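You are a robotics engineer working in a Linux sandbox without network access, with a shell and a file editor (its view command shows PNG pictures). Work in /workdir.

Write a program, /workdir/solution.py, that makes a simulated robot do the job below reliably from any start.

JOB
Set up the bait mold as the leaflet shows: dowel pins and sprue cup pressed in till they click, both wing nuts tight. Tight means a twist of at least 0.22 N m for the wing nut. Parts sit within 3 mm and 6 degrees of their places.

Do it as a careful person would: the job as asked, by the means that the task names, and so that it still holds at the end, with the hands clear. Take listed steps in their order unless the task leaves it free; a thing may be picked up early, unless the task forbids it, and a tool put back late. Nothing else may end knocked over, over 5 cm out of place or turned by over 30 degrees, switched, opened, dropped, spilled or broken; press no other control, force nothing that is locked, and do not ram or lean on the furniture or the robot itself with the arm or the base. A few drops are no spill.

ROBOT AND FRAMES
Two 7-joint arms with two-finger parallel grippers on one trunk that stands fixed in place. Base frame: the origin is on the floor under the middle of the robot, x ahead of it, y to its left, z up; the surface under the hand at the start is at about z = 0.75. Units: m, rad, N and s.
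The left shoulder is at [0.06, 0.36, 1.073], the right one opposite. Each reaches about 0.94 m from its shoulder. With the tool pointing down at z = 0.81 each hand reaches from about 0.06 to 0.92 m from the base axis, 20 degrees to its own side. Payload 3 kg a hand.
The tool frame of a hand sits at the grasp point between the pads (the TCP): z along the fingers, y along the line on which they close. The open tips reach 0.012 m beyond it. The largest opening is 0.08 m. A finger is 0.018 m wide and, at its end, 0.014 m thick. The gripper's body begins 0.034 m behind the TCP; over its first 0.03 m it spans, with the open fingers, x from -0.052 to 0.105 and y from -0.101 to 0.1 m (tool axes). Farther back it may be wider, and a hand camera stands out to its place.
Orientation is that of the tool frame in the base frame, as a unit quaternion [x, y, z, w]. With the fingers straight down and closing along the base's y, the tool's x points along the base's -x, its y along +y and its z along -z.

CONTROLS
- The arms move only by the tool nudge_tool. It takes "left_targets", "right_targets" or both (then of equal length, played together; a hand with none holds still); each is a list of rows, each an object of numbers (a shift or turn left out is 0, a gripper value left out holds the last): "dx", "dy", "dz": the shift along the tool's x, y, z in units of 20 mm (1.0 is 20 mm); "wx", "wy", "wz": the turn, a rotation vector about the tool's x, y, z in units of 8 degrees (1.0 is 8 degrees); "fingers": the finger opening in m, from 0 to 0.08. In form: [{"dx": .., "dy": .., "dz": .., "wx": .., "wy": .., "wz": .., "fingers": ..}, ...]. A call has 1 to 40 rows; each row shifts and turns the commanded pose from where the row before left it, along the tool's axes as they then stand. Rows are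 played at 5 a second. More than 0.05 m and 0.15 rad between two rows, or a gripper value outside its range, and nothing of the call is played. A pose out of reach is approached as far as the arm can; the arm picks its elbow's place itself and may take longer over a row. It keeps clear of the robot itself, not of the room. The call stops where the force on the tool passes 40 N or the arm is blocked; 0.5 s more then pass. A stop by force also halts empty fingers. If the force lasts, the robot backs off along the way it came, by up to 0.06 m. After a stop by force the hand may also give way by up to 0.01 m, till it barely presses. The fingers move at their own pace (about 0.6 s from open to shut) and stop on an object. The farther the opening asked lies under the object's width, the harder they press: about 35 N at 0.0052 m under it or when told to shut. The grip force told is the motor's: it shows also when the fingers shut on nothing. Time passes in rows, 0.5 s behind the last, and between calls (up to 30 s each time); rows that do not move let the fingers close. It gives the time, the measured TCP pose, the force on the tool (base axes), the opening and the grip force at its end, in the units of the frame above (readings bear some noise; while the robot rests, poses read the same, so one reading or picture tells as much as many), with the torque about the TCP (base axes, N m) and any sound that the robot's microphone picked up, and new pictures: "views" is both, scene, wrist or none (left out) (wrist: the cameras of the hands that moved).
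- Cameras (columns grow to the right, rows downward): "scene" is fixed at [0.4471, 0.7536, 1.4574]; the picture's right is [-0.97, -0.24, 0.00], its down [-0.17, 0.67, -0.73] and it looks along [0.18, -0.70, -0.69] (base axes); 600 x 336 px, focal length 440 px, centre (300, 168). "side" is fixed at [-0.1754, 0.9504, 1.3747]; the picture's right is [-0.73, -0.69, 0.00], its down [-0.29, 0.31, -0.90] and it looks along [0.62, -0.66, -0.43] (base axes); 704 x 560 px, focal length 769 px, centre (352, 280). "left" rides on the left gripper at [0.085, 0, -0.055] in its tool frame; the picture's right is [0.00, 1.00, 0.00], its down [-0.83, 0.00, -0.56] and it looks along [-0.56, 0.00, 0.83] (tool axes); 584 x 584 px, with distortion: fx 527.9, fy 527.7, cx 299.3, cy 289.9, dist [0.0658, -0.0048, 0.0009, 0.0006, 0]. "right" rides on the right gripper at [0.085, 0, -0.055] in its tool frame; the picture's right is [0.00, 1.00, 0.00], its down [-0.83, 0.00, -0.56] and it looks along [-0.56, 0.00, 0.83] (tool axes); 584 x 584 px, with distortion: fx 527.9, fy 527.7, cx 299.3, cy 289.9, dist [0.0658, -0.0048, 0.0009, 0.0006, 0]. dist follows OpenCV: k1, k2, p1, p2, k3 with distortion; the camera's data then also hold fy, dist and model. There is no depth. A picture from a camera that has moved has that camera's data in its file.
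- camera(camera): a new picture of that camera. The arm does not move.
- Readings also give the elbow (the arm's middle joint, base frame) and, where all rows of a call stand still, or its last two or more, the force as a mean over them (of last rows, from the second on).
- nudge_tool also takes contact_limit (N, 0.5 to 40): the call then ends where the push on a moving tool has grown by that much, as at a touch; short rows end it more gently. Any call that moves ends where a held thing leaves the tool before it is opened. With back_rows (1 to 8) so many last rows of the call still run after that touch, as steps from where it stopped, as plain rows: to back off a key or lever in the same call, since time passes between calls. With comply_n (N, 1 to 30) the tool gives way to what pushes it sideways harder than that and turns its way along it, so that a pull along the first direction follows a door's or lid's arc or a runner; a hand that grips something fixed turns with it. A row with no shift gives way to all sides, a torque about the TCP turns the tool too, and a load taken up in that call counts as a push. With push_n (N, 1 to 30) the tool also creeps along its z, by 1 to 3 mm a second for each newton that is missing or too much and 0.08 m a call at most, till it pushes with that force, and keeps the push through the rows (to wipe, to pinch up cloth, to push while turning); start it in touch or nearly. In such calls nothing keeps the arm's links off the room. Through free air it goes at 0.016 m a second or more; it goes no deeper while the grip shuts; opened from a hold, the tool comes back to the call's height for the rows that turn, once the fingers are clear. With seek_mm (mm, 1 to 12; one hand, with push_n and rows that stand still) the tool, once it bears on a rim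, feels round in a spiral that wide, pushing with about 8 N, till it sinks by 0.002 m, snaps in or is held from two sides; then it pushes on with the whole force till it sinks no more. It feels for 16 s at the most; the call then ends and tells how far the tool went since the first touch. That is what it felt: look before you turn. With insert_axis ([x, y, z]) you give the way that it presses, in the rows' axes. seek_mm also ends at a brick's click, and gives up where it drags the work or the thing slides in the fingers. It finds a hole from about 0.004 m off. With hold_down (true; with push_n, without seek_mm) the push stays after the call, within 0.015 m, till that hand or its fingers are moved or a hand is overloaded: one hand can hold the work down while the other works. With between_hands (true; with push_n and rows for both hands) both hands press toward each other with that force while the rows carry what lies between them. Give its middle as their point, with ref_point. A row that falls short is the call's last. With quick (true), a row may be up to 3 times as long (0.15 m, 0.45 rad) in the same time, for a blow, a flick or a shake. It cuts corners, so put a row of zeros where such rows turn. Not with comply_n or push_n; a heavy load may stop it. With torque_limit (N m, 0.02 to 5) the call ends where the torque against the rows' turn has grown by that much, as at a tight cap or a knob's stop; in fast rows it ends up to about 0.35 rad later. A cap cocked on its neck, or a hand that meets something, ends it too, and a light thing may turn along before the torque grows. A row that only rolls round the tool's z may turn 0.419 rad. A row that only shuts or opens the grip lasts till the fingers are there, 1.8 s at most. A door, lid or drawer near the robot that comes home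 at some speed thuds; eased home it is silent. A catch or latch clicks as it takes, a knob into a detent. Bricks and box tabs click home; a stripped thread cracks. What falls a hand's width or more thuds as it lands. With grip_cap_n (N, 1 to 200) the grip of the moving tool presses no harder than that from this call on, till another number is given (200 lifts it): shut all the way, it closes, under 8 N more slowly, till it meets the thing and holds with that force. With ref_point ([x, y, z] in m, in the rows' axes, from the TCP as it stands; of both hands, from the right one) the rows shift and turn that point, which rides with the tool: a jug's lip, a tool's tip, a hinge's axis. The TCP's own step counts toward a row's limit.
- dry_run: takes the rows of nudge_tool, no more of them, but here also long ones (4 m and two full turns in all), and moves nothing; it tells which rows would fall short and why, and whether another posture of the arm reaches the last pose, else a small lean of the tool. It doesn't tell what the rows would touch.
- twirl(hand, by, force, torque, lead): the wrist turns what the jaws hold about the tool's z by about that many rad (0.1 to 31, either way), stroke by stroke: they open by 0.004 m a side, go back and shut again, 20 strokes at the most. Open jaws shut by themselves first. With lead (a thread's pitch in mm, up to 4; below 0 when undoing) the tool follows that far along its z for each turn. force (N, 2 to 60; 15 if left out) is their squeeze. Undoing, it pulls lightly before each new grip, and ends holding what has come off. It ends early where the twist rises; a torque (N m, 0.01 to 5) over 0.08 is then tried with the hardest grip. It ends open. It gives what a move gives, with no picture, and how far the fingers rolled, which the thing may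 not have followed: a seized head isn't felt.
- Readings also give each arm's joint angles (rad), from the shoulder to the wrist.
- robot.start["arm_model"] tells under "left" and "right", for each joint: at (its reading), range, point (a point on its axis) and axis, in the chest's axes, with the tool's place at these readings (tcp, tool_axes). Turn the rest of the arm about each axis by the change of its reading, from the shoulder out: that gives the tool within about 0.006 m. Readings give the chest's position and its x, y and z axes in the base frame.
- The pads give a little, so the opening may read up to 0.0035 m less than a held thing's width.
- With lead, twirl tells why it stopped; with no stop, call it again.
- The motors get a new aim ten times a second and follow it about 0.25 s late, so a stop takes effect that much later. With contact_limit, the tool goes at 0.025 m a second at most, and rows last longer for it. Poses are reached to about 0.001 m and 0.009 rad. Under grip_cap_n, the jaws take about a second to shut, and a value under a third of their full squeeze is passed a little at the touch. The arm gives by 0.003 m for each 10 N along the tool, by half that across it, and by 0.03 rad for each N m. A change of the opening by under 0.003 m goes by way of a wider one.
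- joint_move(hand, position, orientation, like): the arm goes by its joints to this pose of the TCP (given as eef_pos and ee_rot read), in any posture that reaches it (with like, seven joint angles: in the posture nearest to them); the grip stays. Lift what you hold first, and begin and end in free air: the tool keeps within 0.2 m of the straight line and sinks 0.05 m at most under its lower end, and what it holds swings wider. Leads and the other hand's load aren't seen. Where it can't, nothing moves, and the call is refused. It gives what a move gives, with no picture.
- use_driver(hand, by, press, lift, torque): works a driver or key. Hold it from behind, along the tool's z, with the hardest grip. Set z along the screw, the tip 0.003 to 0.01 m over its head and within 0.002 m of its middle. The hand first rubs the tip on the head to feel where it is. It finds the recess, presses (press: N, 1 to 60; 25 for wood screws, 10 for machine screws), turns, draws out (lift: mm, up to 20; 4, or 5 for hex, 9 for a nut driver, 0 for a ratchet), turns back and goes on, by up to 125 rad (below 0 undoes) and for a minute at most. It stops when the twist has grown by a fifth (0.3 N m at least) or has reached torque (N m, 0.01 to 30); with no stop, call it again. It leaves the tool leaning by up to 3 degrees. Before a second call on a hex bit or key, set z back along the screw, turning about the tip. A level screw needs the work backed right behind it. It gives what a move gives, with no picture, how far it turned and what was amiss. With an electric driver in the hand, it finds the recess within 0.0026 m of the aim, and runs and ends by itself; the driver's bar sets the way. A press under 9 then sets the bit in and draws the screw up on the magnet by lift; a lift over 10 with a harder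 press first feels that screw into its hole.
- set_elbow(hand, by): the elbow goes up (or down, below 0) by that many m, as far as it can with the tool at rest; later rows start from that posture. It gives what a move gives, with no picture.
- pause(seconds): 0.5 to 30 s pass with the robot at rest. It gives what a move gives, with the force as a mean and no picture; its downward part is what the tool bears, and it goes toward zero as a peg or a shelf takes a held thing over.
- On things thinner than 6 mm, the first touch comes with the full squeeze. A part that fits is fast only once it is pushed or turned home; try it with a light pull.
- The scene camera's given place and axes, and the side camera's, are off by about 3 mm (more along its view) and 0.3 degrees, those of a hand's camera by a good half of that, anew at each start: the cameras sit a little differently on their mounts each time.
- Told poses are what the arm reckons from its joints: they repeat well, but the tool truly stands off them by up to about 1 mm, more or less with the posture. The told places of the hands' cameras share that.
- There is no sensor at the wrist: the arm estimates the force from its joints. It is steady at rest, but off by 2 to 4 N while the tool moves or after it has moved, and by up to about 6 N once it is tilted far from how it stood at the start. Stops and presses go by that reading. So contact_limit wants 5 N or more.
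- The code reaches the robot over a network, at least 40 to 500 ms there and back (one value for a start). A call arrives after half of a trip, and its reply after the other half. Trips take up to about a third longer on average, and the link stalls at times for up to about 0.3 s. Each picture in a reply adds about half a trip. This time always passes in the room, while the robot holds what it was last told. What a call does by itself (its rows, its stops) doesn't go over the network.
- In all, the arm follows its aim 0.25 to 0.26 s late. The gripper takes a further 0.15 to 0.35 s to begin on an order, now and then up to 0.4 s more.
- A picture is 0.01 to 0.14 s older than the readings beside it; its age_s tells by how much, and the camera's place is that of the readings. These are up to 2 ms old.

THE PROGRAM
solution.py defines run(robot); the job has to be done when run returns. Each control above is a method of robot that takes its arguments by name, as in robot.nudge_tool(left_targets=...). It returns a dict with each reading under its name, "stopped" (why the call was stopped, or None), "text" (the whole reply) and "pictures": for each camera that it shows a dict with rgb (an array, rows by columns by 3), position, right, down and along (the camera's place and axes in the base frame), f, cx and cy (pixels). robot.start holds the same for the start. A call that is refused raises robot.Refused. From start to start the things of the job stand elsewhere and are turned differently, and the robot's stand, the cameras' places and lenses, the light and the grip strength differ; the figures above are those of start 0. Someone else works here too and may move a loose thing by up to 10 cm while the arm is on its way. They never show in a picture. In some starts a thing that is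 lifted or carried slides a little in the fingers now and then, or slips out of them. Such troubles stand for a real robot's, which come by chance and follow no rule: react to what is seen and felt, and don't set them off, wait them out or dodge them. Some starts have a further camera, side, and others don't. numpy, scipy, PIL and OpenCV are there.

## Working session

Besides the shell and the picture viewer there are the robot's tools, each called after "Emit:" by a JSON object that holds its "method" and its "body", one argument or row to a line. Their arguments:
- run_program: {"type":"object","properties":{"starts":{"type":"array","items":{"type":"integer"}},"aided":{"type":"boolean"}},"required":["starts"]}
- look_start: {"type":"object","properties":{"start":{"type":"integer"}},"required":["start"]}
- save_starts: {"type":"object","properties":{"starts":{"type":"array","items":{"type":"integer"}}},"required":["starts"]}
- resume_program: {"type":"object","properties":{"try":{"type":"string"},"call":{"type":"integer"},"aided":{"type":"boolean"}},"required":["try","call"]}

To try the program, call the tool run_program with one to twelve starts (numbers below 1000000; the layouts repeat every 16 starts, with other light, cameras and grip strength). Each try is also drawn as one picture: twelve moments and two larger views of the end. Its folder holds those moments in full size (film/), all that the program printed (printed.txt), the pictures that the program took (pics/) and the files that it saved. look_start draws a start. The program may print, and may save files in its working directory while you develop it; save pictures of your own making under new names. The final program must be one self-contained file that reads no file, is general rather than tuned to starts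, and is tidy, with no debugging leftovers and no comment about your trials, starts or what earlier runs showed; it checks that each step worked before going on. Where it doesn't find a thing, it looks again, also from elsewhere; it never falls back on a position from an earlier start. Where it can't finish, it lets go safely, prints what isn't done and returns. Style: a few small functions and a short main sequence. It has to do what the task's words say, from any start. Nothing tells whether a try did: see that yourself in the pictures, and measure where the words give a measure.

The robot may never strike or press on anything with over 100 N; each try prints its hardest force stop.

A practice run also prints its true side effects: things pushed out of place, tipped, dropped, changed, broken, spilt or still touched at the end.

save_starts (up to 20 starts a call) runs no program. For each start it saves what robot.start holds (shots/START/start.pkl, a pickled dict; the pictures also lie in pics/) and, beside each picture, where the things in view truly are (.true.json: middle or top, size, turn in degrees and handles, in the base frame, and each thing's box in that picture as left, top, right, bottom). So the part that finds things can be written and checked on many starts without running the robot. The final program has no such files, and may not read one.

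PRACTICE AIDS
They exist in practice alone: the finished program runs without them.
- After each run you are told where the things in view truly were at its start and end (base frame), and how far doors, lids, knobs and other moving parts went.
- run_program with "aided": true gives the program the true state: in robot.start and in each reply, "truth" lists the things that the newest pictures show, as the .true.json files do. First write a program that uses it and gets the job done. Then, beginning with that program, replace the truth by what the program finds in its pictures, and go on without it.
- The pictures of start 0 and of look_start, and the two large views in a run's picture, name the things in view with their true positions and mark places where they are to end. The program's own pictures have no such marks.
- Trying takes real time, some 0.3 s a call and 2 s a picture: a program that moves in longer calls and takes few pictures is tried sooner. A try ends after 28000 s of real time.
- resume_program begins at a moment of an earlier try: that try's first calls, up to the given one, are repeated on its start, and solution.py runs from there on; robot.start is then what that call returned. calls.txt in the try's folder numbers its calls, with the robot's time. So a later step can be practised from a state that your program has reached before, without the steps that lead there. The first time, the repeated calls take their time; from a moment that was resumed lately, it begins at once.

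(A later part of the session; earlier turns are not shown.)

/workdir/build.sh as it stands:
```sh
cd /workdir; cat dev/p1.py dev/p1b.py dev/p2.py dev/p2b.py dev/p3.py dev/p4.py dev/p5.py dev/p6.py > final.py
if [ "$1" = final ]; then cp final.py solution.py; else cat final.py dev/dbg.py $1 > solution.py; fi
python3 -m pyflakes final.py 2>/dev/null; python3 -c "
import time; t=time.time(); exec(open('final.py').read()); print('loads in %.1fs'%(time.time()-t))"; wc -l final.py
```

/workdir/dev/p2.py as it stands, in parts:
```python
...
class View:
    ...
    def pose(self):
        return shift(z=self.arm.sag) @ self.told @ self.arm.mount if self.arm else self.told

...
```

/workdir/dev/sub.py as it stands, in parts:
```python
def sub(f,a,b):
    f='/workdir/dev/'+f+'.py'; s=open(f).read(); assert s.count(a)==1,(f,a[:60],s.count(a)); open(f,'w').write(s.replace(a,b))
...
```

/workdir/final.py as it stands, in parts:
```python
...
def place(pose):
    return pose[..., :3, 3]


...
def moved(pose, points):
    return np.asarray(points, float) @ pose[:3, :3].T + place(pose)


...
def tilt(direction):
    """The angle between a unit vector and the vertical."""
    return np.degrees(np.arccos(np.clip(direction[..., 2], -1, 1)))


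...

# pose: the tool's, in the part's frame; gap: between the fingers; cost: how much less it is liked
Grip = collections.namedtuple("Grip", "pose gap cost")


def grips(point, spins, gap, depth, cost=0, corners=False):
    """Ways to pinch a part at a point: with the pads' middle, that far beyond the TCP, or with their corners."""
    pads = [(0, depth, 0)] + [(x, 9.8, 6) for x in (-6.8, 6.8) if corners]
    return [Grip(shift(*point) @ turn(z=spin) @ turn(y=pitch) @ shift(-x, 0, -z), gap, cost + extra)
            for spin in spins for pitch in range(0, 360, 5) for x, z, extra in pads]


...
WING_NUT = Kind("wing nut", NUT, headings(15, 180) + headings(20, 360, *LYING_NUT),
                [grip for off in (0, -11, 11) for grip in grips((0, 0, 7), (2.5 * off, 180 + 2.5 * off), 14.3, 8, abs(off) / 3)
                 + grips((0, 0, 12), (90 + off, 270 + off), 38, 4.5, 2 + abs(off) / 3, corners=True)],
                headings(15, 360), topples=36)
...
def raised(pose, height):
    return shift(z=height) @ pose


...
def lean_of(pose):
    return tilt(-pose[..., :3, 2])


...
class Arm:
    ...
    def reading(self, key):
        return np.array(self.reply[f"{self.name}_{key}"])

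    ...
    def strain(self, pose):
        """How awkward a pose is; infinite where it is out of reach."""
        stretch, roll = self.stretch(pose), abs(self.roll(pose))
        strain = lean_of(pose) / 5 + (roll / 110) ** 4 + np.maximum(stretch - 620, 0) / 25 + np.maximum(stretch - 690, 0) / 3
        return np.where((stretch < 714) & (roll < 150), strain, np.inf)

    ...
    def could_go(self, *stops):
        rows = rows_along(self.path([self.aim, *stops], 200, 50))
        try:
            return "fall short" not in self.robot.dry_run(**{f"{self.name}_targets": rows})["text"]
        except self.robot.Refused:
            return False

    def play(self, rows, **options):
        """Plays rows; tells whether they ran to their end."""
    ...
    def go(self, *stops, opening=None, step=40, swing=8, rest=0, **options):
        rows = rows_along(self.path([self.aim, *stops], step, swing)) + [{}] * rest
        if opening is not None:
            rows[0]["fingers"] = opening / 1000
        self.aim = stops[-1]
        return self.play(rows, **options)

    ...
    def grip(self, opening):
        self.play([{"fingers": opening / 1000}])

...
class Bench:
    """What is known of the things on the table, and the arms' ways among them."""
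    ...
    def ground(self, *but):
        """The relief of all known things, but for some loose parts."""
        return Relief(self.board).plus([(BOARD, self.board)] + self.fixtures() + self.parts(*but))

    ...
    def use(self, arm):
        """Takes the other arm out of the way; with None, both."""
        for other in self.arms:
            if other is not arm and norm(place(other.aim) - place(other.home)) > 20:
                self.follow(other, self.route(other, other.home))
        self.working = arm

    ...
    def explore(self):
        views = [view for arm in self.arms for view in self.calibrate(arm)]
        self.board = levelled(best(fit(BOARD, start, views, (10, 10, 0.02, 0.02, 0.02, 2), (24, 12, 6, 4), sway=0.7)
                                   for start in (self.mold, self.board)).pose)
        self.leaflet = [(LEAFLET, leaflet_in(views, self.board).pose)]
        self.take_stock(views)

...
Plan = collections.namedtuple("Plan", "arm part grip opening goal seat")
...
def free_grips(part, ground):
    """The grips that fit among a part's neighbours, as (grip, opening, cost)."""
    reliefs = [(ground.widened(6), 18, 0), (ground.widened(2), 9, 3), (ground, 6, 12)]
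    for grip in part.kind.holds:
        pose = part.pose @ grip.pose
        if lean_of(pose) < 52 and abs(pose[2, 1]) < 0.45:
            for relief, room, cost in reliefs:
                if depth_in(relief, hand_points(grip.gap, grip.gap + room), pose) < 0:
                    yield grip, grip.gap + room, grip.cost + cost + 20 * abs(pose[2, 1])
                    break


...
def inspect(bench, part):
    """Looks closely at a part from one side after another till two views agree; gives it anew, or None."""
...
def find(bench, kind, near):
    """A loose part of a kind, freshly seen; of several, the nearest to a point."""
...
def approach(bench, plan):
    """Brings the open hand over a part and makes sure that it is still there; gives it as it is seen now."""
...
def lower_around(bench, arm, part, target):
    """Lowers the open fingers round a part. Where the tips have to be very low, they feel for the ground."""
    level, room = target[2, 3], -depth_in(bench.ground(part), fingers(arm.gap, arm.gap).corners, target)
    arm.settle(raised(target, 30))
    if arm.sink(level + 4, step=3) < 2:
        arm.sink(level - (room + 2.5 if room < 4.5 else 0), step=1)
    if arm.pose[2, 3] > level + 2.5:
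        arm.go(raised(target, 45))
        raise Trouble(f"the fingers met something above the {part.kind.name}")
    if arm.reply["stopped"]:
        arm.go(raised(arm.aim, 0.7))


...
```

```bash
cd /workdir; ls runs/022_start36/pics | head -20; sed -i 's#^        f=glob.glob.*#        f=[sorted(x for x in glob.glob(run+"/pics/*.json") if not x.split("/")[-1].startswith("000") and "true" not in x)[n-1]]#' /tmp/g.py; python3 /tmp/g.py
```

```text
000_left.json
000_left.png
000_right.json
000_right.png
000_scene.json
000_scene.png
000_side.json
000_side.png
002_right.json
002_right.png
004_right.json
004_right.png
005_right.json
005_right.png
007_right.json
007_right.png
008_right.json
008_right.png
010_right.json
010_right.png
/017_start8 e93 t116 lean 34 toolx up 0.56 nut z in tool [0.5, 0.06, 0.87] tips(12) [[-7.3, -19.5, 9.1], [-9.7, 19.2, 7.8]] |  pick_up gap 38.4 
/017_start8 e96 t116 lean 4 toolx up 0.07 nut z in tool [0.87, 0.0, 0.5] tips(12) [[-9.6, -22.1, 9.0], [-9.6, 16.7, 9.0]] |  pick_up gap 38.2 
/017_start8 e99 t98 lean 28 toolx up -0.48 nut z in tool [0.94, -0.06, -0.34] tips(12) [[2.6, -20.1, 9.4], [7.2, 18.0, 15.3]] |  TROUBLE the fingers did not close on 
/017_start8 e102 t98 lean 28 toolx up -0.47 nut z in tool [0.94, 0.01, -0.34] tips(12) [[6.8, -18.9, 16.0], [4.1, 19.2, 9.2]] |  TROUBLE the fingers did not close on 
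/017_start8 e105 t98 lean 48 toolx up 0.75 nut z in tool [-0.76, 0.06, -0.64] tips(12) [[-3.1, 19.5, 9.5], [-9.6, -18.5, 13.4]] |  pick_up gap 38.1 
/018_start1 e86 t99 lean 30 toolx up -0.49 nut z in tool [0.94, -0.0, -0.35] tips(12) [[5.5, -19.1, 13.0], [3.0, 19.0, 5.9]] |  pick_up gap 37.8 
/018_start5 e90 t98 lean 28 toolx up -0.47 nut z in tool [0.94, 0.0, -0.34] tips(12) [[5.7, -19.5, 12.4], [3.0, 18.6, 5.5]] |  TROUBLE the fingers did not close on 
/018_start5 e94 t138 lean 13 toolx up -0.23 nut z in tool [0.82, -0.0, 0.57] tips(12) [[-8.3, -19.6, 8.2], [-8.3, 19.2, 8.3]] |  pick_up gap 38.1 
/018_start5 e97 t98 lean 33 toolx up -0.54 nut z in tool [0.91, -0.06, -0.42] tips(12) [[0.6, -19.4, 6.9], [5.7, 18.6, 12.4]] |  TROUBLE the wing nut slipped out of t
/018_start5 e100 t98 lean 28 toolx up -0.48 nut z in tool [0.94, 0.07, -0.35] tips(12) [[3.8, -18.3, 4.7], [4.0, 19.6, 13.0]] |  pick_up gap 37.6 
/019_start4 e18 t98 lean 28 toolx up -0.47 nut z in tool [0.94, -0.0, -0.34] tips(12) [[2.9, -18.8, 5.3], [5.5, 19.3, 12.2]] | 
/019_start4 e22 t98 lean 28 toolx up -0.47 nut z in tool [0.94, 0.0, -0.34] tips(12) [[0.8, -18.6, 6.7], [3.3, 19.5, 13.7]] | 
/019_start4 e39 t99 lean 29 toolx up -0.48 nut z in tool [0.94, -0.07, -0.34] tips(12) [[7.7, -20.5, 20.0], [7.5, 17.4, 12.0]] | 
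/019_start4 e42 t99 lean 29 toolx up -0.48 nut z in tool [0.94, 0.07, -0.34] tips(12) [[7.8, -17.9, 19.2], [2.9, 20.1, 13.3]] | 
/019_start5 e18 t98 lean 28 toolx up -0.48 nut z in tool [0.94, 0.06, -0.34] tips(12) [[6.0, -18.6, 12.4], [1.3, 19.5, 6.6]] | 
/020_start4 e10 t98 lean 28 toolx up -0.47 nut z in tool [0.94, 0.07, -0.34] tips(12) [[4.8, -18.0, 4.1], [4.9, 19.9, 12.4]] | 
/020_start4 e16 t98 lean 28 toolx up -0.46 nut z in tool [0.94, 0.07, -0.34] tips(12) [[5.5, -18.5, 10.9], [0.4, 19.5, 5.2]] | 
/020_start4 e22 t98 lean 28 toolx up -0.47 nut z in tool [0.93, 0.07, -0.35] tips(12) [[9.7, -17.9, 9.6], [4.5, 20.1, 4.0]] | 
/020_start4 e26 t98 lean 28 toolx up -0.47 nut z in tool [0.94, -0.07, -0.34] tips(12) [[4.0, -20.2, 13.0], [3.7, 17.7, 4.7]] | 
/020_start5 e10 t98 lean 28 toolx up -0.48 nut z in tool [0.94, 0.07, -0.34] tips(12) [[8.2, -18.2, 11.1], [3.5, 19.9, 5.4]] | 
/020_start5 e16 t98 lean 29 toolx up -0.48 nut z in tool [0.94, 0.07, -0.34] tips(12) [[7.2, -18.8, 11.2], [2.4, 19.3, 5.7]] | 
/020_start5 e22 t98 lean 28 toolx up -0.47 nut z in tool [0.94, 0.07, -0.34] tips(12) [[8.7, -18.4, 10.6], [4.0, 19.7, 5.2]] | 
/020_start5 e26 t99 lean 29 toolx up -0.48 nut z in tool [0.94, -0.07, -0.34] tips(12) [[1.4, -20.7, 7.1], [6.3, 17.4, 12.7]] | 
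022_start33 e73 t99 lean 48 toolx up 0.75 nut z in tool [-0.77, 0.07, -0.63] tips(12) [[-5.5, 21.3, 13.7], [-2.6, -16.6, 6.1]] |  pick_up gap 38.0 
022_start36 e67 t98 lean 13 toolx up -0.22 nut z in tool [0.99, -0.07, -0.09] tips(12) [[-7.6, -19.5, 7.3], [-4.4, 18.6, 14.2]] |  TROUBLE the fingers did not close on 
022_start36 e70 t98 lean 14 toolx up -0.24 nut z in tool [1.0, -0.0, -0.09] tips(12) [[-5.6, -19.4, 14.6], [-6.3, 18.7, 7.2]] |  TROUBLE the fingers did not close on 
022_start36 e73 t100 lean 1 toolx up 0.01 nut z in tool [0.98, 0.07, 0.17] tips(12) [[-5.7, -17.2, 4.1], [-9.6, 20.7, 11.2]] |  pick_up gap 37.4 
022_start36 e76 t98 lean 43 toolx up 0.68 nut z in tool [-0.82, -0.07, -0.57] tips(12) [[-9.1, 17.9, 11.3], [-3.0, -20.2, 6.9]] |  pick_up gap 38.0 
```

```bash
cd /workdir; cat dev/sub.py; cat dev/both.sh; bash dev/both.sh dev/plan.py > /tmp/plan_before.txt 2>&1; python3 - <<'EOF'
exec(open('/workdir/dev/sub.py').read())
sub('p2b','''# pose: the tool's, in the part's frame; gap: between the fingers; cost: how much less it is liked
Grip = collections.namedtuple("Grip", "pose gap cost")''','''# pose: the tool's, in the part's frame; gap: between the fingers; cost: how much less it is liked
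# aside: how far from the middle of the pads, along the tool's x, they touch the part
Grip = collections.namedtuple("Grip", "pose gap cost aside")''')
sub('p2b','gap, cost + extra)','gap, cost + extra, x)')
sub('p5','if lean_of(pose) < 52 and abs(pose[2, 1]) < 0.45:','if lean_of(pose) < 52 and abs(pose[2, 1]) < 0.45 and grip.aside * pose[2, 0] < 0.6:')
sub('p5','''"""The grips that fit among a part's neighbours, as (grip, opening, cost)."""''','''"""The grips that fit among a part's neighbours, as (grip, opening, cost); none with the pads' raised corners."""''')
sub('p6','''    if arm.reply["stopped"]:
        arm.go(raised(arm.aim, 0.7))
''','')
EOF
bash build.sh; bash dev/both.sh dev/plan.py > /tmp/plan_after.txt 2>&1; sort -n /tmp/plan_after.txt; diff <(sort -n /tmp/plan_before.txt) <(sort -n /tmp/plan_after.txt)
```

```text
def sub(f,a,b):
    f='/workdir/dev/'+f+'.py'; s=open(f).read(); assert s.count(a)==1,(f,a[:60],s.count(a)); open(f,'w').write(s.replace(a,b))
def redo(f,name,new):
    """replace a top-level or method definition"""
    import re
    f='/workdir/dev/'+f+'.py'; s=open(f).read(); m=re.search(r'^( *)(def|class) %s\b'%name,s,re.M); assert m,(f,name)
    ind=len(m.group(1)); e=re.compile(r'\n\n+ {0,%d}\S'%ind).search(s,m.end())
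    end=e.start() if e else len(s.rstrip('\n'))
    new=new.strip('\n')
    open(f,'w').write(s[:m.start()]+new+s[end:] if new else s[:m.start()].rstrip('\n')+s[end:])
export OMP_NUM_THREADS=1 OPENBLAS_NUM_THREADS=1; python3 $1 0 1 2 3 4 5 6 7 > /tmp/a 2>&1 & python3 $1 8 9 10 11 12 13 14 15 > /tmp/b 2>&1; wait; cat /tmp/a /tmp/b
loads in 0.9s
1474 final.py
0 nut l g38 o47 L0/0 s540/539
1 top r g52 o70 L11/10 s685/556; nut CLEAR sprue cup r g22 o40 L0/0 s508/651[  92.1 -114.   -26.3]; nut t98 STAGE r g38 o56 L48/28 s438/568 res23 [  58.1 -158.   -23.1]
2 rod CLEAR sprue cup l g22 o40 L0/0 s504/604[ 86.1 136.  -26.3]; nut l g14 o32 L0/0 s468/605; nut r g38 o47 L10/10 s550/636
3 nut r g38 o47 L15/15 s687/517
4 top r g52 o70 L21/20 s693/531; nut t98 STAGE r g38 o56 L48/28 s365/677 res23 [ 80.  184.  -23.1]
5 nut t98 STAGE r g38 o56 L48/28 s421/574 res23 [  91.9 -114.1  -23.1]
6 
7 top r g52 o70 L15/15 s691/565; cup r g22 o40 L15/15 s683/588
8 pin t90 STAGE l g8 o26 L25/10 s682/592 res55 [ 91.9 114.1 -15.8]; pin l g8 o26 L20/35 s633/593; nut t116 STAGE r g38 o47 L34/25 s704/624 res125 [  58.2 -155.9  -12.6]; nut t125 STAGE l g38 o47 L0/27 s692/580 res98 [ 79.8 184.1 -18. ]; nut t98 STAGE l g38 o47 L43/30 s624/594 res25 [ 91.9 114.1 -22.8]
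9 
10 top l g52 o70 L7/5 s684/647
11 pin t0 STAGE r g8 o18 L40/40 s710/611 res0 [  51.7 -220.1  -13.8]; top l g52 o70 L6/5 s696/623
12 nut l g14 o20 L0/0 s508/604
13 nut l g38 o56 L0/0 s568/441
14 
15 
```

```bash
cd /workdir; cat > dev/x_nut2.py <<'EOF'

def _run(robot):
    bench = Bench(robot); bench.explore()
    part = max((p for p in bench.loose if p.kind is WING_NUT), key=lambda p: tilt(p.pose[:3, 2]))
    last = part.pose
    for lean, side in [(28, 1), (13, 1), (48, -1), (28, -1), (3, 1), (13, -1), (38, 1), (48, 1), (20, 1), (38, -1), (33, 1), (28, 1)]:
        try:
            part = inspect(bench, part) if part else None
            if not part:
                bench.lost = place(last); part = find(bench, WING_NUT, place(last))
            last = part.pose
            t = tilt(part.pose[:3, 2])
            if t < 45: print('stands'); break
            opts = []
            for grip, opening, cost in free_grips(part, bench.ground(part)):
                pose = part.pose @ grip.pose
                if abs(lean_of(pose) - lean) < 2.6 and side * (pose[:2, 2] @ part.pose[:2, 2]) < 0 and grip.gap > 30:
                    for arm in bench.arms: opts.append((float(arm.strain(pose) + arm.strain(raised(pose, 60))) + cost, arm, grip, opening))
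            opts = sorted((o for o in opts if o[0] < 1e3), key=lambda o: o[0])
            for _, arm, grip, opening in opts[:6]:
                bench.use(arm)
                if arm.could_go(raised(part.pose @ grip.pose, 60), part.pose @ grip.pose): break
            else:
                print('no grip', lean, side); continue
            plan = Plan(arm, part, grip, opening, None, None)
            part = approach(bench, plan); target = part.pose @ grip.pose
            lower_around(bench, arm, part, target)
            rel = inv(arm.pose) @ part.pose; st = bool(arm.reply['stopped'])
            arm.grip(0); g1 = arm.gap; f = arm.reading('force'); st2 = arm.reply['stopped']; at = arm.aim
            arm.go(raised(at, 30), step=10); arm.play([{}] * 3); g3 = arm.gap
            if g3 > 30: arm.go(raised(at, 1), step=10)
            print('t%.0f lean %.0f side %d aside %.0f' % (t, lean_of(target), side, grip.aside), 'touch', st, 'tips', moved(rel, [(19.4, 0, 12), (-19.4, 0, 12)]).round(1).tolist(), 'F', f, 'gaps %.1f %.1f' % (g1, g3), 'FORCE' if st2 else '')
            arm.grip(opening); arm.go(raised(at, 45))
        except Trouble as e: print(lean, side, e)
EOF
bash build.sh dev/x_nut2.py
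```

```text
loads in 1.5s
1474 final.py
```

Emit:
{"method": "run_program", "body": {
  "starts": [4,5,1,36],
  "aided": true
}}

```text
start 4: the program ran to its end; ended at 535 s after 209 calls; force stops 1, the hardest at 40 N; side effects: none; picture: runs/023_start4/film.png
truly, at the start (base frame, m): thick core rod middle [0.688, 0.134, 0.777], turned -90.0 degrees; thin core rod middle [0.688, 0.178, 0.776], turned -90.0 degrees; thin core rod middle [0.688, 0.046, 0.776], turned -90.0 degrees; thick core rod middle [0.688, 0.09, 0.777], turned -90.0 degrees; mold top middle [0.849, -0.053, 0.784], turned -91.0 degrees; dowel pin middle [0.716, -0.423, 0.762], turned -122.0 degrees; dowel pin middle [0.572, -0.065, 0.762], turned 156.0 degrees; wing nut middle [0.559, -0.379, 0.757], turned 93.0 degrees; wing nut middle [0.819, -0.269, 0.771], turned 137.0 degrees; sprue cup middle [0.788, -0.365, 0.774], turned 98.0 degrees; bait mold middle [0.691, -0.1, 0.786], turned -90.0 degrees; mold work board middle [0.733, -0.1, 0.762], turned -90.0 degrees
truly, at the end (base frame, m): thick core rod middle [0.688, 0.134, 0.777], turned -90.0 degrees; thin core rod middle [0.688, 0.178, 0.776], turned -90.0 degrees; thin core rod middle [0.688, 0.046, 0.776], turned -90.0 degrees; thick core rod middle [0.688, 0.09, 0.777], turned -90.0 degrees; mold top middle [0.849, -0.053, 0.784], turned -91.0 degrees; dowel pin middle [0.716, -0.423, 0.762], turned -122.0 degrees; dowel pin middle [0.572, -0.065, 0.762], turned 156.0 degrees; wing nut middle [0.557, -0.384, 0.757], turned 92.0 degrees; wing nut middle [0.819, -0.269, 0.771], turned 137.0 degrees; sprue cup middle [0.788, -0.365, 0.774], turned 98.0 degrees; bait mold middle [0.691,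 -0.1, 0.786], turned -90.0 degrees; mold work board middle [0.733, -0.1, 0.762], turned -90.0 degrees
t98 lean 28 side 1 aside 7 touch True tips [[3.1, -19.4, 4.3], [5.6, 18.7, 11.3]] F [ 2.7 -0.6 -0.2] gaps 37.7 37.7 
t98 lean 13 side 1 aside 7 touch False tips [[5.0, -18.3, 3.0], [5.7, 19.7, 10.3]] F [ 1.5 -0.4  4.6] gaps 37.5 37.5 
no grip 48 -1
t98 lean 27 side -1 aside -7 touch True tips [[-3.3, -19.2, 4.1], [-7.5, 18.9, 10.2]] F [ 0.2 -0.4  1.4] gaps 38.0 38.0 
t98 lean 3 side 1 aside -7 touch True tips [[-7.5, -18.6, 3.1], [-8.1, 19.5, 10.4]] F [ 1.2 -1.2  0.6] gaps 37.5 37.5 
t98 lean 12 side -1 aside -7 touch True tips [[-4.6, -18.7, 3.1], [-7.1, 19.4, 10.1]] F [ 0.7 -0.9  1.3] gaps 37.5 37.5 
t98 lean 38 side 1 aside -7 touch True tips [[-6.2, 20.0, 10.9], [-2.7, -18.1, 4.5]] F [ 3.  -1.2 -1.5] gaps 37.5 37.5 
t97 lean 47 side 1 aside -7 touch True tips [[-6.6, 19.3, 11.1], [-2.0, -18.8, 5.2]] F [ 3.2 -0.7 -0.9] gaps 38.0 38.0 
t98 lean 18 side 1 aside 7 touch True tips [[6.0, -19.1, 10.3], [4.8, 19.0, 2.9]] F [ 2.4  0.  -0.7] gaps 37.7 37.7 
t98 lean 37 side -1 aside -7 touch True tips [[-7.4, -19.3, 10.4], [-2.6, 18.8, 5.1]] F [-0.6 -0.1  1.5] gaps 38.0 38.0 
t98 lean 33 side 1 aside -7 touch True tips [[-6.6, 18.9, 10.3], [-3.5, -19.2, 3.7]] F [ 2.9 -0.7 -1. ] gaps 37.7 37.7 
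t98 lean 27 side 1 aside 7 touch True tips [[5.5, -19.5, 10.7], [3.3, 18.6, 3.7]] F [ 2.7  0.2 -0.7] gaps 37.5 37.5 
clock 534.6 calls 209 pics 52 MB 338

start 5: the program ran to its end; ended at 420 s after 171 calls; force stops 0; side effects: none; picture: runs/023_start5/film.png
truly, at the start (base frame, m): thick core rod middle [0.538, 0.334, 0.777], turned -90.0 degrees; thin core rod middle [0.538, 0.378, 0.776], turned -90.0 degrees; thin core rod middle [0.538, 0.246, 0.776], turned -90.0 degrees; thick core rod middle [0.538, 0.29, 0.777], turned -90.0 degrees; mold top middle [0.687, 0.123, 0.786], turned -84.0 degrees; dowel pin middle [0.609, 0.242, 0.772], turned -118.0 degrees; dowel pin middle [0.424, 0.092, 0.762], turned -24.0 degrees; wing nut middle [0.457, -0.004, 0.771], turned 123.0 degrees; wing nut middle [0.54, -0.236, 0.757], turned -179.0 degrees; sprue cup middle [0.587, -0.131, 0.774], turned 143.0 degrees; bait mold middle [0.541, 0.1, 0.786], turned -90.0 degrees; mold work board middle [0.583, 0.1, 0.762], turned -90.0 degrees; leaflet middle [0.892, 0.218, 0.883], turned -101.0 degrees
truly, at the end (base frame, m): thick core rod middle [0.538, 0.334, 0.777], turned -90.0 degrees; thin core rod middle [0.538, 0.378, 0.776], turned -90.0 degrees; thin core rod middle [0.538, 0.246, 0.776], turned -90.0 degrees; thick core rod middle [0.538, 0.29, 0.777], turned -90.0 degrees; mold top middle [0.687, 0.123, 0.786], turned -84.0 degrees; dowel pin middle [0.609, 0.242, 0.772], turned -118.0 degrees; dowel pin middle [0.424, 0.092, 0.762], turned -24.0 degrees; wing nut middle [0.457, -0.004, 0.771], turned 123.0 degrees; wing nut middle [0.548, -0.243, 0.761], turned 111.0 degrees; sprue cup middle [0.587, -0.131, 0.774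], turned 143.0 degrees; bait mold middle [0.541, 0.1, 0.786], turned -90.0 degrees; mold work board middle [0.583, 0.1, 0.762], turned -90.0 degrees
t98 lean 28 side 1 aside 7 touch True tips [[5.9, -19.5, 11.2], [3.5, 18.6, 4.3]] F [ 0.2 -0.4  0.7] gaps 37.4 37.4 
t99 lean 14 side 1 aside 7 touch True tips [[6.0, -19.3, 3.5], [6.6, 18.8, 10.9]] F [ 0.8 -1.5 -0.3] gaps 37.8 37.8 
no grip 48 -1
t99 lean 26 side -1 aside -7 touch True tips [[-3.9, -19.2, 4.4], [-8.3, 18.8, 10.5]] F [-1.1 -1.1  1. ] gaps 37.8 37.8 
t99 lean 4 side 1 aside 7 touch True tips [[6.5, -18.8, 3.0], [6.0, 19.3, 10.4]] F [0.3 0.2 0.7] gaps 37.2 37.2 
t99 lean 11 side -1 aside -7 touch False tips [[-4.9, -19.0, 3.0], [-7.7, 19.0, 10.1]] F [-2.6 -0.8  7.9] gaps 37.8 37.8 
t99 lean 39 side 1 aside -7 touch True tips [[-3.0, 18.9, 4.6], [-6.8, -19.2, 11.0]] F [ 0.2 -0.9 -0.6] gaps 37.6 37.6 
t99 lean 49 side 1 aside -7 touch True tips [[-2.5, 18.9, 5.0], [-7.1, -19.2, 10.8]] F [-0.1 -1.7 -0.2] gaps 37.6 37.6 
t99 lean 18 side 1 aside 7 touch True tips [[5.6, -18.5, 3.3], [7.0, 19.5, 10.7]] F [ 2.  -1.2  1.6] gaps 37.6 37.6 
t99 lean 36 side -1 aside -7 touch True tips [[-1.5, -18.4, 5.3], [-7.1, 19.6, 10.6]] F [-0.2  3.1 20.9] gaps 18.0 14.1 
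stands
clock 420.1 calls 171 pics 48 MB 344

start 1: the program ran to its end; ended at 225 s after 44 calls; force stops 0; side effects: none; picture: runs/023_start1/film.png
truly, at the start (base frame, m): thick core rod middle [0.688, 0.134, 0.777], turned -90.0 degrees; thin core rod middle [0.688, 0.178, 0.776], turned -90.0 degrees; thin core rod middle [0.688, 0.046, 0.776], turned -90.0 degrees; thick core rod middle [0.688, 0.09, 0.777], turned -90.0 degrees; mold top middle [0.828, -0.1, 0.786], turned -90.0 degrees; dowel pin middle [0.613, -0.291, 0.772], turned -112.0 degrees; dowel pin middle [0.789, -0.376, 0.772], turned 75.0 degrees; wing nut middle [0.566, -0.052, 0.757], turned 108.0 degrees; wing nut middle [0.569, -0.153, 0.761], turned 87.0 degrees; sprue cup middle [0.579, -0.083, 0.764], turned -143.0 degrees; bait mold middle [0.691, -0.1, 0.786], turned -90.0 degrees; mold work board middle [0.733, -0.1, 0.762], turned -90.0 degrees
truly, at the end (base frame, m): thick core rod middle [0.688, 0.134, 0.777], turned -90.0 degrees; thin core rod middle [0.688, 0.178, 0.776], turned -90.0 degrees; thin core rod middle [0.688, 0.046, 0.776], turned -90.0 degrees; thick core rod middle [0.688, 0.09, 0.777], turned -90.0 degrees; mold top middle [0.828, -0.1, 0.786], turned -90.0 degrees; dowel pin middle [0.613, -0.291, 0.772], turned -112.0 degrees; dowel pin middle [0.789, -0.376, 0.772], turned 75.0 degrees; wing nut middle [0.566, -0.052, 0.757], turned 108.0 degrees; wing nut middle [0.569, -0.153, 0.761], turned 87.0 degrees; sprue cup middle [0.579, -0.083, 0.764], turned -143.0 degrees; bait mold middle [0.691, -0.1, 0.786], turned -90.0 degrees; mold work board middle [0.733, -0.1, 0.762], turned -90.0 degrees; leaflet middle [1.022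, -0.075, 0.883], turned -93.0 degrees
no grip 28 1
no grip 13 1
no grip 48 -1
no grip 28 -1
no grip 3 1
no grip 13 -1
no grip 38 1
no grip 48 1
no grip 20 1
no grip 38 -1
no grip 33 1
no grip 28 1
clock 225.0 calls 44 pics 42 MB 335

start 36: the program ran to its end; ended at 464 s after 207 calls; force stops 1, the hardest at 40 N; side effects: none; picture: runs/023_start36/film.png
truly, at the start (base frame, m): thick core rod middle [0.688, 0.134, 0.777], turned -90.0 degrees; thin core rod middle [0.688, 0.178, 0.776], turned -90.0 degrees; thin core rod middle [0.688, 0.046, 0.776], turned -90.0 degrees; thick core rod middle [0.688, 0.09, 0.777], turned -90.0 degrees; mold top middle [0.849, -0.053, 0.784], turned -91.0 degrees; dowel pin middle [0.716, -0.423, 0.762], turned -122.0 degrees; dowel pin middle [0.572, -0.065, 0.762], turned 156.0 degrees; wing nut middle [0.559, -0.379, 0.757], turned 93.0 degrees; wing nut middle [0.819, -0.269, 0.771], turned 137.0 degrees; sprue cup middle [0.788, -0.365, 0.774], turned 98.0 degrees; bait mold middle [0.691, -0.1, 0.786], turned -90.0 degrees; mold work board middle [0.733, -0.1, 0.762], turned -90.0 degrees
truly, at the end (base frame, m): thick core rod middle [0.688, 0.134, 0.777], turned -90.0 degrees; thin core rod middle [0.688, 0.178, 0.776], turned -90.0 degrees; thin core rod middle [0.688, 0.046, 0.776], turned -90.0 degrees; thick core rod middle [0.688, 0.09, 0.777], turned -90.0 degrees; mold top middle [0.849, -0.053, 0.784], turned -91.0 degrees; dowel pin middle [0.716, -0.423, 0.762], turned -122.0 degrees; dowel pin middle [0.572, -0.065, 0.762], turned 156.0 degrees; wing nut middle [0.556, -0.378, 0.757], turned 91.0 degrees; wing nut middle [0.819, -0.269, 0.771], turned 137.0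 degrees; sprue cup middle [0.788, -0.365, 0.774], turned 98.0 degrees; bait mold middle [0.691, -0.1, 0.786], turned -90.0 degrees; mold work board middle [0.733, -0.1, 0.762], turned -90.0 degrees
t98 lean 28 side 1 aside 7 touch True tips [[3.9, -19.5, 3.6], [6.5, 18.6, 10.5]] F [ 0.3 -0.9 -0.9] gaps 37.8 37.8 
t99 lean 14 side 1 aside 7 touch True tips [[5.4, -19.0, 2.8], [6.0, 19.1, 10.2]] F [-0.4 -0.6  0.1] gaps 37.8 37.8 
no grip 48 -1
t98 lean 27 side -1 aside -7 touch True tips [[-3.6, -19.2, 3.6], [-7.9, 18.8, 9.7]] F [-0.2  0.5 -0.2] gaps 37.8 37.8 
t99 lean 4 side 1 aside -7 touch True tips [[-7.2, -18.2, 3.4], [-7.9, 19.9, 10.8]] F [-0.7 -0.7 -0.4] gaps 37.8 37.8 
t98 lean 12 side -1 aside -7 touch False tips [[-4.3, -19.3, 2.8], [-7.0, 18.7, 9.7]] F [-0.9 -1.2  6.2] gaps 37.8 37.8 
t98 lean 38 side 1 aside -7 touch True tips [[-2.9, 18.9, 4.5], [-6.4, -19.2, 10.9]] F [-0.4 -0.3 -0.9] gaps 37.8 37.8 
t98 lean 48 side 1 aside -7 touch True tips [[-1.9, 19.1, 5.3], [-6.7, -19.0, 11.1]] F [-1.7  1.4 -2.6] gaps 37.6 37.6 
t98 lean 18 side 1 aside 7 touch True tips [[4.3, -19.0, 3.2], [5.7, 19.1, 10.6]] F [-0.5 -1.1 -0.7] gaps 37.6 37.6 
t98 lean 37 side -1 aside -7 touch True tips [[-2.0, -19.1, 4.8], [-7.3, 19.0, 9.9]] F [-0.7  0.4 -0.7] gaps 37.8 37.8 
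t99 lean 34 side 1 aside -7 touch True tips [[-3.7, 18.1, 4.0], [-6.8, -20.0, 10.8]] F [-0.6 -0.3 -0.4] gaps 37.6 37.6 
t98 lean 28 side 1 aside 7 touch True tips [[4.4, -18.7, 3.4], [6.9, 19.4, 10.3]] F [ 0.4 -0.6  0.4] gaps 37.6 37.6 
clock 463.8 calls 207 pics 52 MB 339
```

```bash
cd /workdir; for s in 4 36; do grep -B7 -A3 "passed its limit" runs/023_start$s/log.txt | cut -c1-230; echo; done; grep -l "passed its limit" runs/*/log.txt
```

```text
 139.1 c28       r {'contact_limit': 6} z772.3 F [1.6, 0.0, 0.1] Tz 0.1 gap 0.0559  
 142.3 c29       r {'contact_limit': 6} z765.3 F [2.2, -0.9, 1.4] Tz 0.16 gap 0.0559  stopped in row 10 (right hand): the force on the tool changed by as mu
 155.8 c36   second_thoughts wing nut 1v e7 m190/0.53 [ 570.1 -376.9  758. ] t99 y-86 d[ 0.6 -2.2  0.   0.2 -0.6 -4.6] vs ng nut [ 0.7  0.2 -0.6] t98 
 160.8 c37   second_thoughts wing nut 2v e8 m334/0.50 [ 569.8 -376.9  757.9] t98 y-86 d[ 0.3 -2.2 -0.   0.  -0.3 -4.7] vs ng nut [ 0.4  0.2 -0.6] t98 
 166.3 c39   refine e9 m122/0.34 [ 568.5 -377.2  758. ] t98 y-87 d[-1.3 -0.4  0.1  0.  -0.   3.6] vs ng nut [-0.8 -0.1 -0.6] t98
 177.4 c47       r {'contact_limit': 6} z771.5 F [1.1, -0.2, 1.5] Tz 0.13 gap 0.0559  
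 180.6 c48       r {'contact_limit': 6} z764.1 F [0.3, -0.4, 5.2] Tz 0.13 gap 0.0557  
 187.8 c52       r {} z764.1 F [0.5, -0.6, 0.3] Tz 0.03 gap 0.0375  stopped in row 3 (right hand): the force on the tool passed its limit at 40 N (the readings are from after the stop); the commanded pose is now the measured one
 193.7 c55   second_thoughts wing nut 1v e10 m165/0.49 [ 569.8 -378.   758. ] t98 y-87 d[-1.2 -0.8  0.1  0.2 -0.5 -5.3] vs ng nut [ 0.5  0.1 -0.6] t98 
 198.6 c56   second_thoughts wing nut 2v e11 m320/0.49 [ 569.4 -378.   758. ] t98 y-87 d[ 0.9 -0.7  0.  -0.1 -0.1 -5.3] vs ng nut [ 0.1  0.2 -0.5] t98 
 203.8 c57   second_thoughts wing nut 1v e12 m191/0.53 [ 569.5 -378.2  758. ] t99 y-87 d[ 0.  -0.2  0.   0.2 -0.5 -5.3] vs ng nut [ 0.1 -0.  -0.6] t98 

 222.5 c75       r {'contact_limit': 6} z769.3 F [0.1, -0.4, -0.4] Tz -0.04 gap 0.0559  
 225.1 c76       r {'contact_limit': 6} z762.5 F [-0.2, -0.7, 0.8] Tz -0.08 gap 0.0559  stopped in row 10 (right hand): the force on the tool changed by as mu
 235.5 c83   second_thoughts wing nut 1v e18 m224/0.58 [ 568.7 -377.   757.6] t98 y-87 d[ 0.4 -0.1  0.   0.2 -0.5 -5.5] vs ng nut [ 0.3  0.2 -0.9] t98 
 239.9 c84   second_thoughts wing nut 2v e19 m408/0.56 [ 568.6 -376.9  757.6] t98 y-87 d[ 0.3  5.   0.   0.  -0.2 14.5] vs ng nut [ 0.2  0.3 -0.9] t98 
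 244.8 c86   refine e20 m192/0.44 [ 567.9 -377.1  757.7] t98 y-87 d[-0.6 -0.3  0.   0.1  0.1 -4. ] vs ng nut [-0.5  0.  -0.8] t98
 253.5 c94       r {'contact_limit': 6} z771.0 F [-1.0, -0.4, -1.5] Tz 0.01 gap 0.0559  
 256.4 c95       r {'contact_limit': 6} z763.4 F [-2.1, -0.3, 3.3] Tz -0.03 gap 0.0557  
 262.3 c99       r {} z763.7 F [0.1, -1.0, -1.1] Tz -0.13 gap 0.0378  stopped in row 3 (right hand): the force on the tool passed its limit at 40 N (the readings are from after the stop); the commanded pose is now the measured one
 267.1 c102  second_thoughts wing nut 1v e21 m210/0.57 [ 567.5 -376.7  757.6] t98 y-88 d[-0.4 -2.  -0.   0.2  0.1 -6.1] vs ng nut [ 0.1  0.6 -0.9] t98 
 271.6 c103  second_thoughts wing nut 2v e22 m393/0.55 [ 567.4 -376.5  757.6] t98 y-88 d[-0.5 -1.9 -0.  -0.1  0.  -6.2] vs ng nut [ 0.1  0.8 -0.9] t98 
 277.5 c105  refine e23 m255/0.52 [ 566.4 -376.6  757.6] t98 y-89 d[-1.  -0.1 -0.   0.1  0.   2.5] vs ng nut [-0.9  0.9 -0.9] t98

runs/022_start36/log.txt
runs/023_start36/log.txt
runs/023_start4/log.txt
```

```bash
cd /workdir; for d in runs/018* runs/021_start30 runs/022*; do echo "$d snaps $(grep -c snap $d/log.txt) troubles $(grep -c TROUBLE $d/log.txt): $(grep TROUBLE $d/log.txt | cut -c22-70 | tr '\n' ';')"; done; bash build.sh final; awk 'length>125' final.py | wc -l; awk '{ if (length>m) m=length } END {print m}' final.py; cat dev/p2.py
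```

```text
runs/018_start1 snaps 3 troubles 2: the left thin core rod does not lie in its groove;the sprue cup is not where it was;
runs/018_start3 snaps 2 troubles 10: the dowel pin slipped out of the fingers;the right thin core rod does not lie in its groov;there is no way to take hold of the thin core rod;there is no way to take hold of the thin core rod;there is no way to take hold of the thin core rod;there is no way to take hold of the thin core rod;there is no way to take hold of the thin core rod;there is no way to take hold of the thin core rod;there is no way to take hold of the thin core rod;there is no way to take hold of the thin core rod;
runs/018_start4 snaps 2 troubles 12: the right thin core rod does not lie in its groov;the right thin core rod does not lie in its groov;the right thin core rod does not lie in its groov;the left thin core rod does not lie in its groove;the right thick core rod does not lie in its groo;there is no way to take hold of the thick core ro;there is no way to take hold of the thick core ro;there is no way to take hold of the thick core ro;there is no way to take hold of the thick core ro;there is no way to take hold of the thick core ro;there is no way to take hold of the thick core ro;the thick core rod is not where it was;
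runs/018_start5 snaps 3 troubles 7: the right thin core rod does not lie in its groov;there is no way to take hold of the thin core rod;there is no way to take hold of the thin core rod;the fingers did not close on the wing nut;no wing nut is to be found;the wing nut slipped out of the fingers;the sprue cup slipped out of the fingers;
runs/018_start6 snaps 3 troubles 5: the right thin core rod does not lie in its groov;there is no way to take hold of the thin core rod;there is no way to take hold of the thin core rod;there is no way to take hold of the thin core rod;there is no way to take hold of the thin core rod;
runs/018_start7 snaps 3 troubles 1: the mold top does not go in;
runs/021_start30 snaps 3 troubles 2: the left thick core rod does not go in;the wing nut is not where it was;
runs/022_start33 snaps 3 troubles 0: 
runs/022_start35 snaps 3 troubles 0: 
runs/022_start36 snaps 3 troubles 2: the fingers did not close on the wing nut;the fingers did not close on the wing nut;
runs/022_start41 snaps 3 troubles 0: 
runs/022_start42 snaps 3 troubles 0: 
runs/022_start45 snaps 3 troubles 1: the wing nut is not where it was;
runs/022_start47 snaps 3 troubles 1: the wing nut is not where it was;
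loads in 1.4s
1474 final.py
3
127
# ---------------------------------------------------------------- seeing

class View:
    """A picture without distortion. An arm's picture follows that arm's calibration."""

    def __init__(self, picture, arm=None):
        self.arm = arm
        self.focal = np.array([picture["f"], picture.get("fy", picture["f"])])
        self.centre = np.array([picture["cx"], picture["cy"]])
        self.told = shift(*1000 * np.array(picture["position"]))
        axes = np.transpose([picture["right"], picture["down"], picture["along"]])
        self.told[:3, :3] = Rotation.from_matrix(axes).as_matrix()
        matrix = np.vstack([np.c_[np.diag(self.focal), self.centre], [0, 0, 1]])
        dist = np.array(picture.get("dist", np.zeros(5)), float)
        rgb = picture["rgb"].astype(np.float32)
        self.rgb = cv2.GaussianBlur(cv2.undistort(rgb, matrix, dist), (0, 0), 0.7)
        whole = (cv2.undistort(np.ones(rgb.shape[:2], np.float32), matrix, dist) > 0.99).astype(np.uint8)
        self.clear = cv2.erode(whole, np.ones((7, 7)), borderValue=0)
        self.edges = self.edge_field()

    def edge_field(self):
        """Per pixel, how surely an edge runs there (0 to 1), as a vector at twice its normal's angle."""
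        fine, coarse = (cv2.GaussianBlur(self.rgb, (0, 0), width) for width in (0.8, 3))
        gx, gy, cx, cy = (cv2.Sobel(image, -1, i, 1 - i) / 8 for image in (fine, coarse) for i in (1, 0))
        xx, yy, xy = (gx * gx).sum(2), (gy * gy).sum(2), (gx * gy).sum(2)
        grain = GRAIN * np.percentile(xx + yy, 25) + (TEXTURE * (fine.sum(2) + 30)) ** 2
        crisp = np.clip(3 - 3.2 * (gx * cx + gy * cy).sum(2) / (xx + yy + 1e-6), 0, 1)  # shadows are soft
        return np.dstack([xx - yy, 2 * xy]) * (crisp / (xx + yy + grain))[..., None]

    @property
    def pose(self):
        return shift(z=self.arm.sag) @ self.told @ self.arm.mount if self.arm else self.told

    def project(self, points, shifts=None):
        """The points' pixels; with shifts, one set of them for each."""
        pose = self.pose
        seen = np.moveaxis((points - place(pose)) @ pose[:3, :3], -1, 0)
        if shifts is not None:
            seen = [along + offsets[:, None] for along, offsets in zip(seen, (shifts @ pose[:3, :3]).T)]
        depth = np.maximum(seen[2], 5)
        return np.stack([seen[i] / depth * self.focal[i] + self.centre[i] for i in (0, 1)], -1)

    def zoom(self, point):
        """Pixels for each mm at a point."""
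        return self.focal[0] / norm(point - place(self.pose))

    def sample(self, image, pixels):
        flat = pixels.reshape(len(pixels), -1, 2).astype(np.float32)
        return cv2.remap(image, flat, None, cv2.INTER_LINEAR).reshape(pixels.shape[:-1] + image.shape[2:])

    def shows(self, points):
        return self.sample(self.clear, self.project(points)) > 0

    def cover(self, shape, pose, margin=3):
        """A picture that is 1 where the shape shows, or within the margin of it."""
        covered = np.zeros_like(self.clear)
        for solid in shape.solids:
            cv2.fillConvexPoly(covered, cv2.convexHull(self.project(moved(pose, solid)).astype(np.int32)), 1)
        return cv2.dilate(covered, np.ones((2 * margin + 1,) * 2))

    def trace(self, shape, pose, margin=4):
        """A picture that is 1 along the shape's edges."""
        traced = np.zeros_like(self.clear)
        points, runs = shape.outline(moved(inv(pose), place(self.pose)))
        ends = self.project(moved(pose, np.stack([points - runs / 2, points + runs / 2], 1)))
        return cv2.polylines(traced, list(ends.astype(np.int32)), False, 1, 2 * margin + 1)

    def outline(self, shape, pose, most=400):
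        """The shape's edge in this picture: its points, their pixels, normals and lengths in pixels."""
        points, runs = shape.outline(moved(inv(pose), place(self.pose)))
        every = len(points) // most + 1
        points, runs = moved(pose, points[::every]), runs[::every] @ pose[:3, :3].T
        pixels = self.project(points)
        runs = self.project(points + runs / 2) - self.project(points - runs / 2)
        lengths = norm(runs, axis=1) + 1e-9
        return points, pixels, runs[:, ::-1] * [1, -1] / lengths[:, None], lengths * every

    def without(self, covered):
        """This view with the covered pixels left out."""
        view = copy.copy(self)
        view.clear = self.clear * (covered == 0)
        return view

    @functools.lru_cache(12)
    def blurred(self, width):
        field = cv2.GaussianBlur(self.edges * self.clear[..., None], (0, 0), width) * max(1, width / 2)
        return np.dstack([field, self.clear]).astype(np.float32, copy=False)

    def agreement(self, pixels, normals, lengths, width=1.5):
        """For each set of pixels, how much edge with these normals lies at or near them."""
        weights = np.c_[doubled(normals), np.full(len(normals), -0.15)] * lengths[:, None]
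        return np.einsum("ijk,jk->i", self.sample(self.blurred(width), pixels), weights.astype(np.float32))

    def nearest_edges(self, pixels, normals, reach):
        """How far along each normal the picture has an edge, and how surely."""
        steps = np.arange(-reach - 1, reach + 1.1, 0.5)
        line = pixels[:, None] + steps[:, None] * normals[:, None]
        sideways = normals[:, None, ::-1] * [1, -1]
        colours = sum(self.sample(self.rgb, line + side * sideways) for side in (-1.5, 0, 1.5)) / 3
        slopes = norm(colours[:, 2:] - colours[:, :-2], axis=2)
        peaks = (slopes[:, 1:-1] > slopes[:, :-2]) & (slopes[:, 1:-1] >= slopes[:, 2:])
        sure = np.maximum((self.sample(self.edges, line[:, 2:-2]) * doubled(normals)[:, None]).sum(2), 0)
        merit = peaks * sure * slopes[:, 1:-1] ** 0.3 * np.exp(-(steps[2:-2] / reach) ** 2)
        rows, best = np.arange(len(pixels)), merit.argmax(1)
        before, peak, after = (slopes[rows, best + i] for i in range(3))
        between = 0.25 * (after - before) / np.maximum(2 * peak - before - after, 1e-6)
        return steps[best + 2] + np.clip(between, -0.25, 0.25), (peaks * sure)[rows, best]

    def misfit(self, shape, pose, reach):
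        """For each piece of the shape's edge: how far it lies off the picture's, how surely, its length,
        its normal, whether it is in sight, and how a step of the pose would move it."""
        points, pixels, normals, lengths = self.outline(shape, pose)
        slide = np.zeros(2)
        if reach > 5:
            slides = square_grid(reach, 2)
            slide = slides[self.agreement(pixels + slides[:, None], normals, lengths).argmax()]
        off, sure = self.nearest_edges(pixels + slide, normals, min(reach, 5))
        clear = self.sample(self.clear, pixels + slide)
        camera = self.pose
        depth = (points - place(camera)) @ camera[:3, 2]
        push = np.c_[normals * self.focal, -((pixels - self.centre) * normals).sum(1)] @ camera[:3, :3].T
        push /= np.maximum(depth, 5)[:, None]
        rate = np.c_[push, np.radians(np.cross(points - place(pose), push))]
        return off + normals @ slide, sure * clear, lengths, normals, clear, rate


GRAIN, TEXTURE = 10, 0.008


def square_grid(reach, step):
    steps = step * np.arange(-(reach // step), reach // step + 1)
    return np.stack(np.meshgrid(steps, steps), -1).reshape(-1, 2)


def doubled(normals):
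    return np.c_[normals[:, 0] ** 2 - normals[:, 1] ** 2, 2 * normals[:, 0] * normals[:, 1]]


def step_map(pose, origin):
    """The matrix that turns a step in a pose's own axes into one about an origin, in base axes."""
    axes = pose[:3, :3]
    lever = np.radians(np.cross(axes.T, origin - place(pose)).T)
    return np.block([[axes, lever], [np.zeros((3, 3)), axes]])


# merit: the length of edge, in pixels, that the pictures bear out beyond chance and in all directions
# share: the part of the edge in sight that they bear out
Match = collections.namedtuple("Match", "pose merit share")


def fit(shape, start, views, slack, reaches=(6, 4, 2.5, 2), axes=np.eye(4), sway=0.4, unseen=0.07, calibrate=None):
    """The pose at which the shape's edges best lie on the pictures' edges.

    slack tells how far the start may be off along and about the given axes, and sway how far each
    camera may be off its told place. unseen is the merit lost for each pixel of edge that is out of
    sight. With calibrate (an arm), that arm's camera mount is fitted too.
    """
    count = len(views)
    sways = np.outer(np.broadcast_to(sway, count), [1, 1, 1, 0.2, 0.2, 0.2])
    stiffness = np.r_[slack, 1.7, 1.7, 1.7, 0.2, 0.2, 0.2, sways.ravel()] ** -2.0
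    frame, state = np.kron(np.eye(2), axes[:3, :3]), np.zeros(12 + 6 * count)
    pose = start
    for reach in reaches:
        found = [view.misfit(shape, stepped(pose, own), reach) for view, own in zip(views, state[12:].reshape(-1, 6))]
        off, sure, lengths, normals, clear, rate = (np.concatenate(column) for column in zip(*found))
        owner = np.repeat(np.arange(count), [len(each[0]) for each in found])
        rates = np.zeros((len(off), len(state)))
        for i, view in enumerate(views):
            mount = -step_map(view.pose, place(pose)) * bool(calibrate)
            rates[owner == i] = rate[owner == i] @ np.c_[frame, mount, np.kron(np.eye(count)[i], np.eye(6))]
        step, spread = np.zeros(len(state)), 0.25 * min(reach, 5)
        for width in np.geomspace(reach, spread, 5):
            weights = sure * np.minimum(lengths, 12) / 8 / (1 + ((off - rates @ step) / width) ** 2)
            pull = rates.T * weights / spread ** 2
            step = np.linalg.solve(pull @ rates + np.diag(stiffness), pull @ off - stiffness * state)
        state += step
        pose = stepped(start, frame @ state[:6])
        if calibrate:
            calibrate.mount = stepped(np.eye(4), state[6:12])
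    borne = sure * np.exp(-((off - rates @ step) / 1.2) ** 2)
    evidence = np.where(clear, lengths * (borne - 0.2), -unseen * np.minimum(lengths, 3))
    weak, strong = np.transpose([np.linalg.eigvalsh((normals.T * evidence * (owner == i)) @ normals) for i in range(count)])
    merit = 2 * np.where(weak > 0, np.sqrt(abs(weak * strong)), weak).sum()
    return Match(pose, merit, borne @ lengths / max(clear @ lengths, 1))


class Relief:
    """The height of whatever stands at each spot around the mold."""
    CELL, CELLS = 2, (480, 620)

    def __init__(self, mold, level=TABLE_LEVEL):
        self.origin = place(mold)[:2] - [380, 620]
        self.front = place(mold)[0] - 195  # nothing is looked for beyond the table's front edge
        self.heights = np.full(self.CELLS, place(mold)[2] + level, np.float32)

    def cells(self, points):
        return np.clip(np.rint((points[..., :2] - self.origin) / self.CELL).astype(int), 0, np.subtract(self.CELLS, 1))

    def spots(self):
        return np.moveaxis(np.indices(self.CELLS), 0, -1) * self.CELL + self.origin

    def at(self, points):
        cells = self.cells(points)
        return self.heights[cells[..., 0], cells[..., 1]]

    def plus(self, things):
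        relief = copy.copy(self)
        relief.heights = self.heights.copy()
        for shape, pose in things:
            back = inv(pose)
            for solid, planes in zip(shape.solids, shape.planes):
                cells = self.cells(moved(pose, solid))
                window = tuple(slice(low, high + 1) for low, high in zip(cells.min(0), cells.max(0)))
                spots = np.moveaxis(np.mgrid[window], 0, -1) * self.CELL + self.origin
                enter, leave = crossing(planes, moved(back, np.insert(spots, 2, 2000, -1)), -back[:3, 2])
                relief.heights[window] = np.maximum(relief.heights[window], np.where(enter < leave, 2000 - enter, 0))
        return relief

    def widened(self, margin):
        relief = copy.copy(self)
        disc = cv2.getStructuringElement(cv2.MORPH_ELLIPSE, (2 * round(margin / self.CELL) + 1,) * 2)
        relief.heights = cv2.dilate(self.heights, disc)
        return relief


def scan(shape, turns, spots, views, ground, blur):
    """For each turn of the shape, where among the spots (x, y) it best rests on the ground; best first."""
    found = []
    for turned in turns:
        low = moved(turned, shape.points[::len(shape.points) // 150 + 1])
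        low = low[low[:, 2] < low[:, 2].min() + 11]
        places = np.c_[spots, (ground.at(spots[:, None] + low[:, :2]) - low[:, 2]).max(1)]
        middle = places.mean(0)
        scores = np.zeros(len(spots))
        for view in views:
            points, _, normals, lengths = view.outline(shape, shift(*middle) @ turned, most=60)
            width = 1.25 ** round(np.log(np.clip(blur * view.zoom(middle), 1.2, 12)) / np.log(1.25))
            scores += view.agreement(view.project(points, places - middle), normals, lengths, width)
        found.append((scores.max(), shift(*places[scores.argmax()]) @ turned))
    return sorted(found, key=lambda each: -each[0])
```

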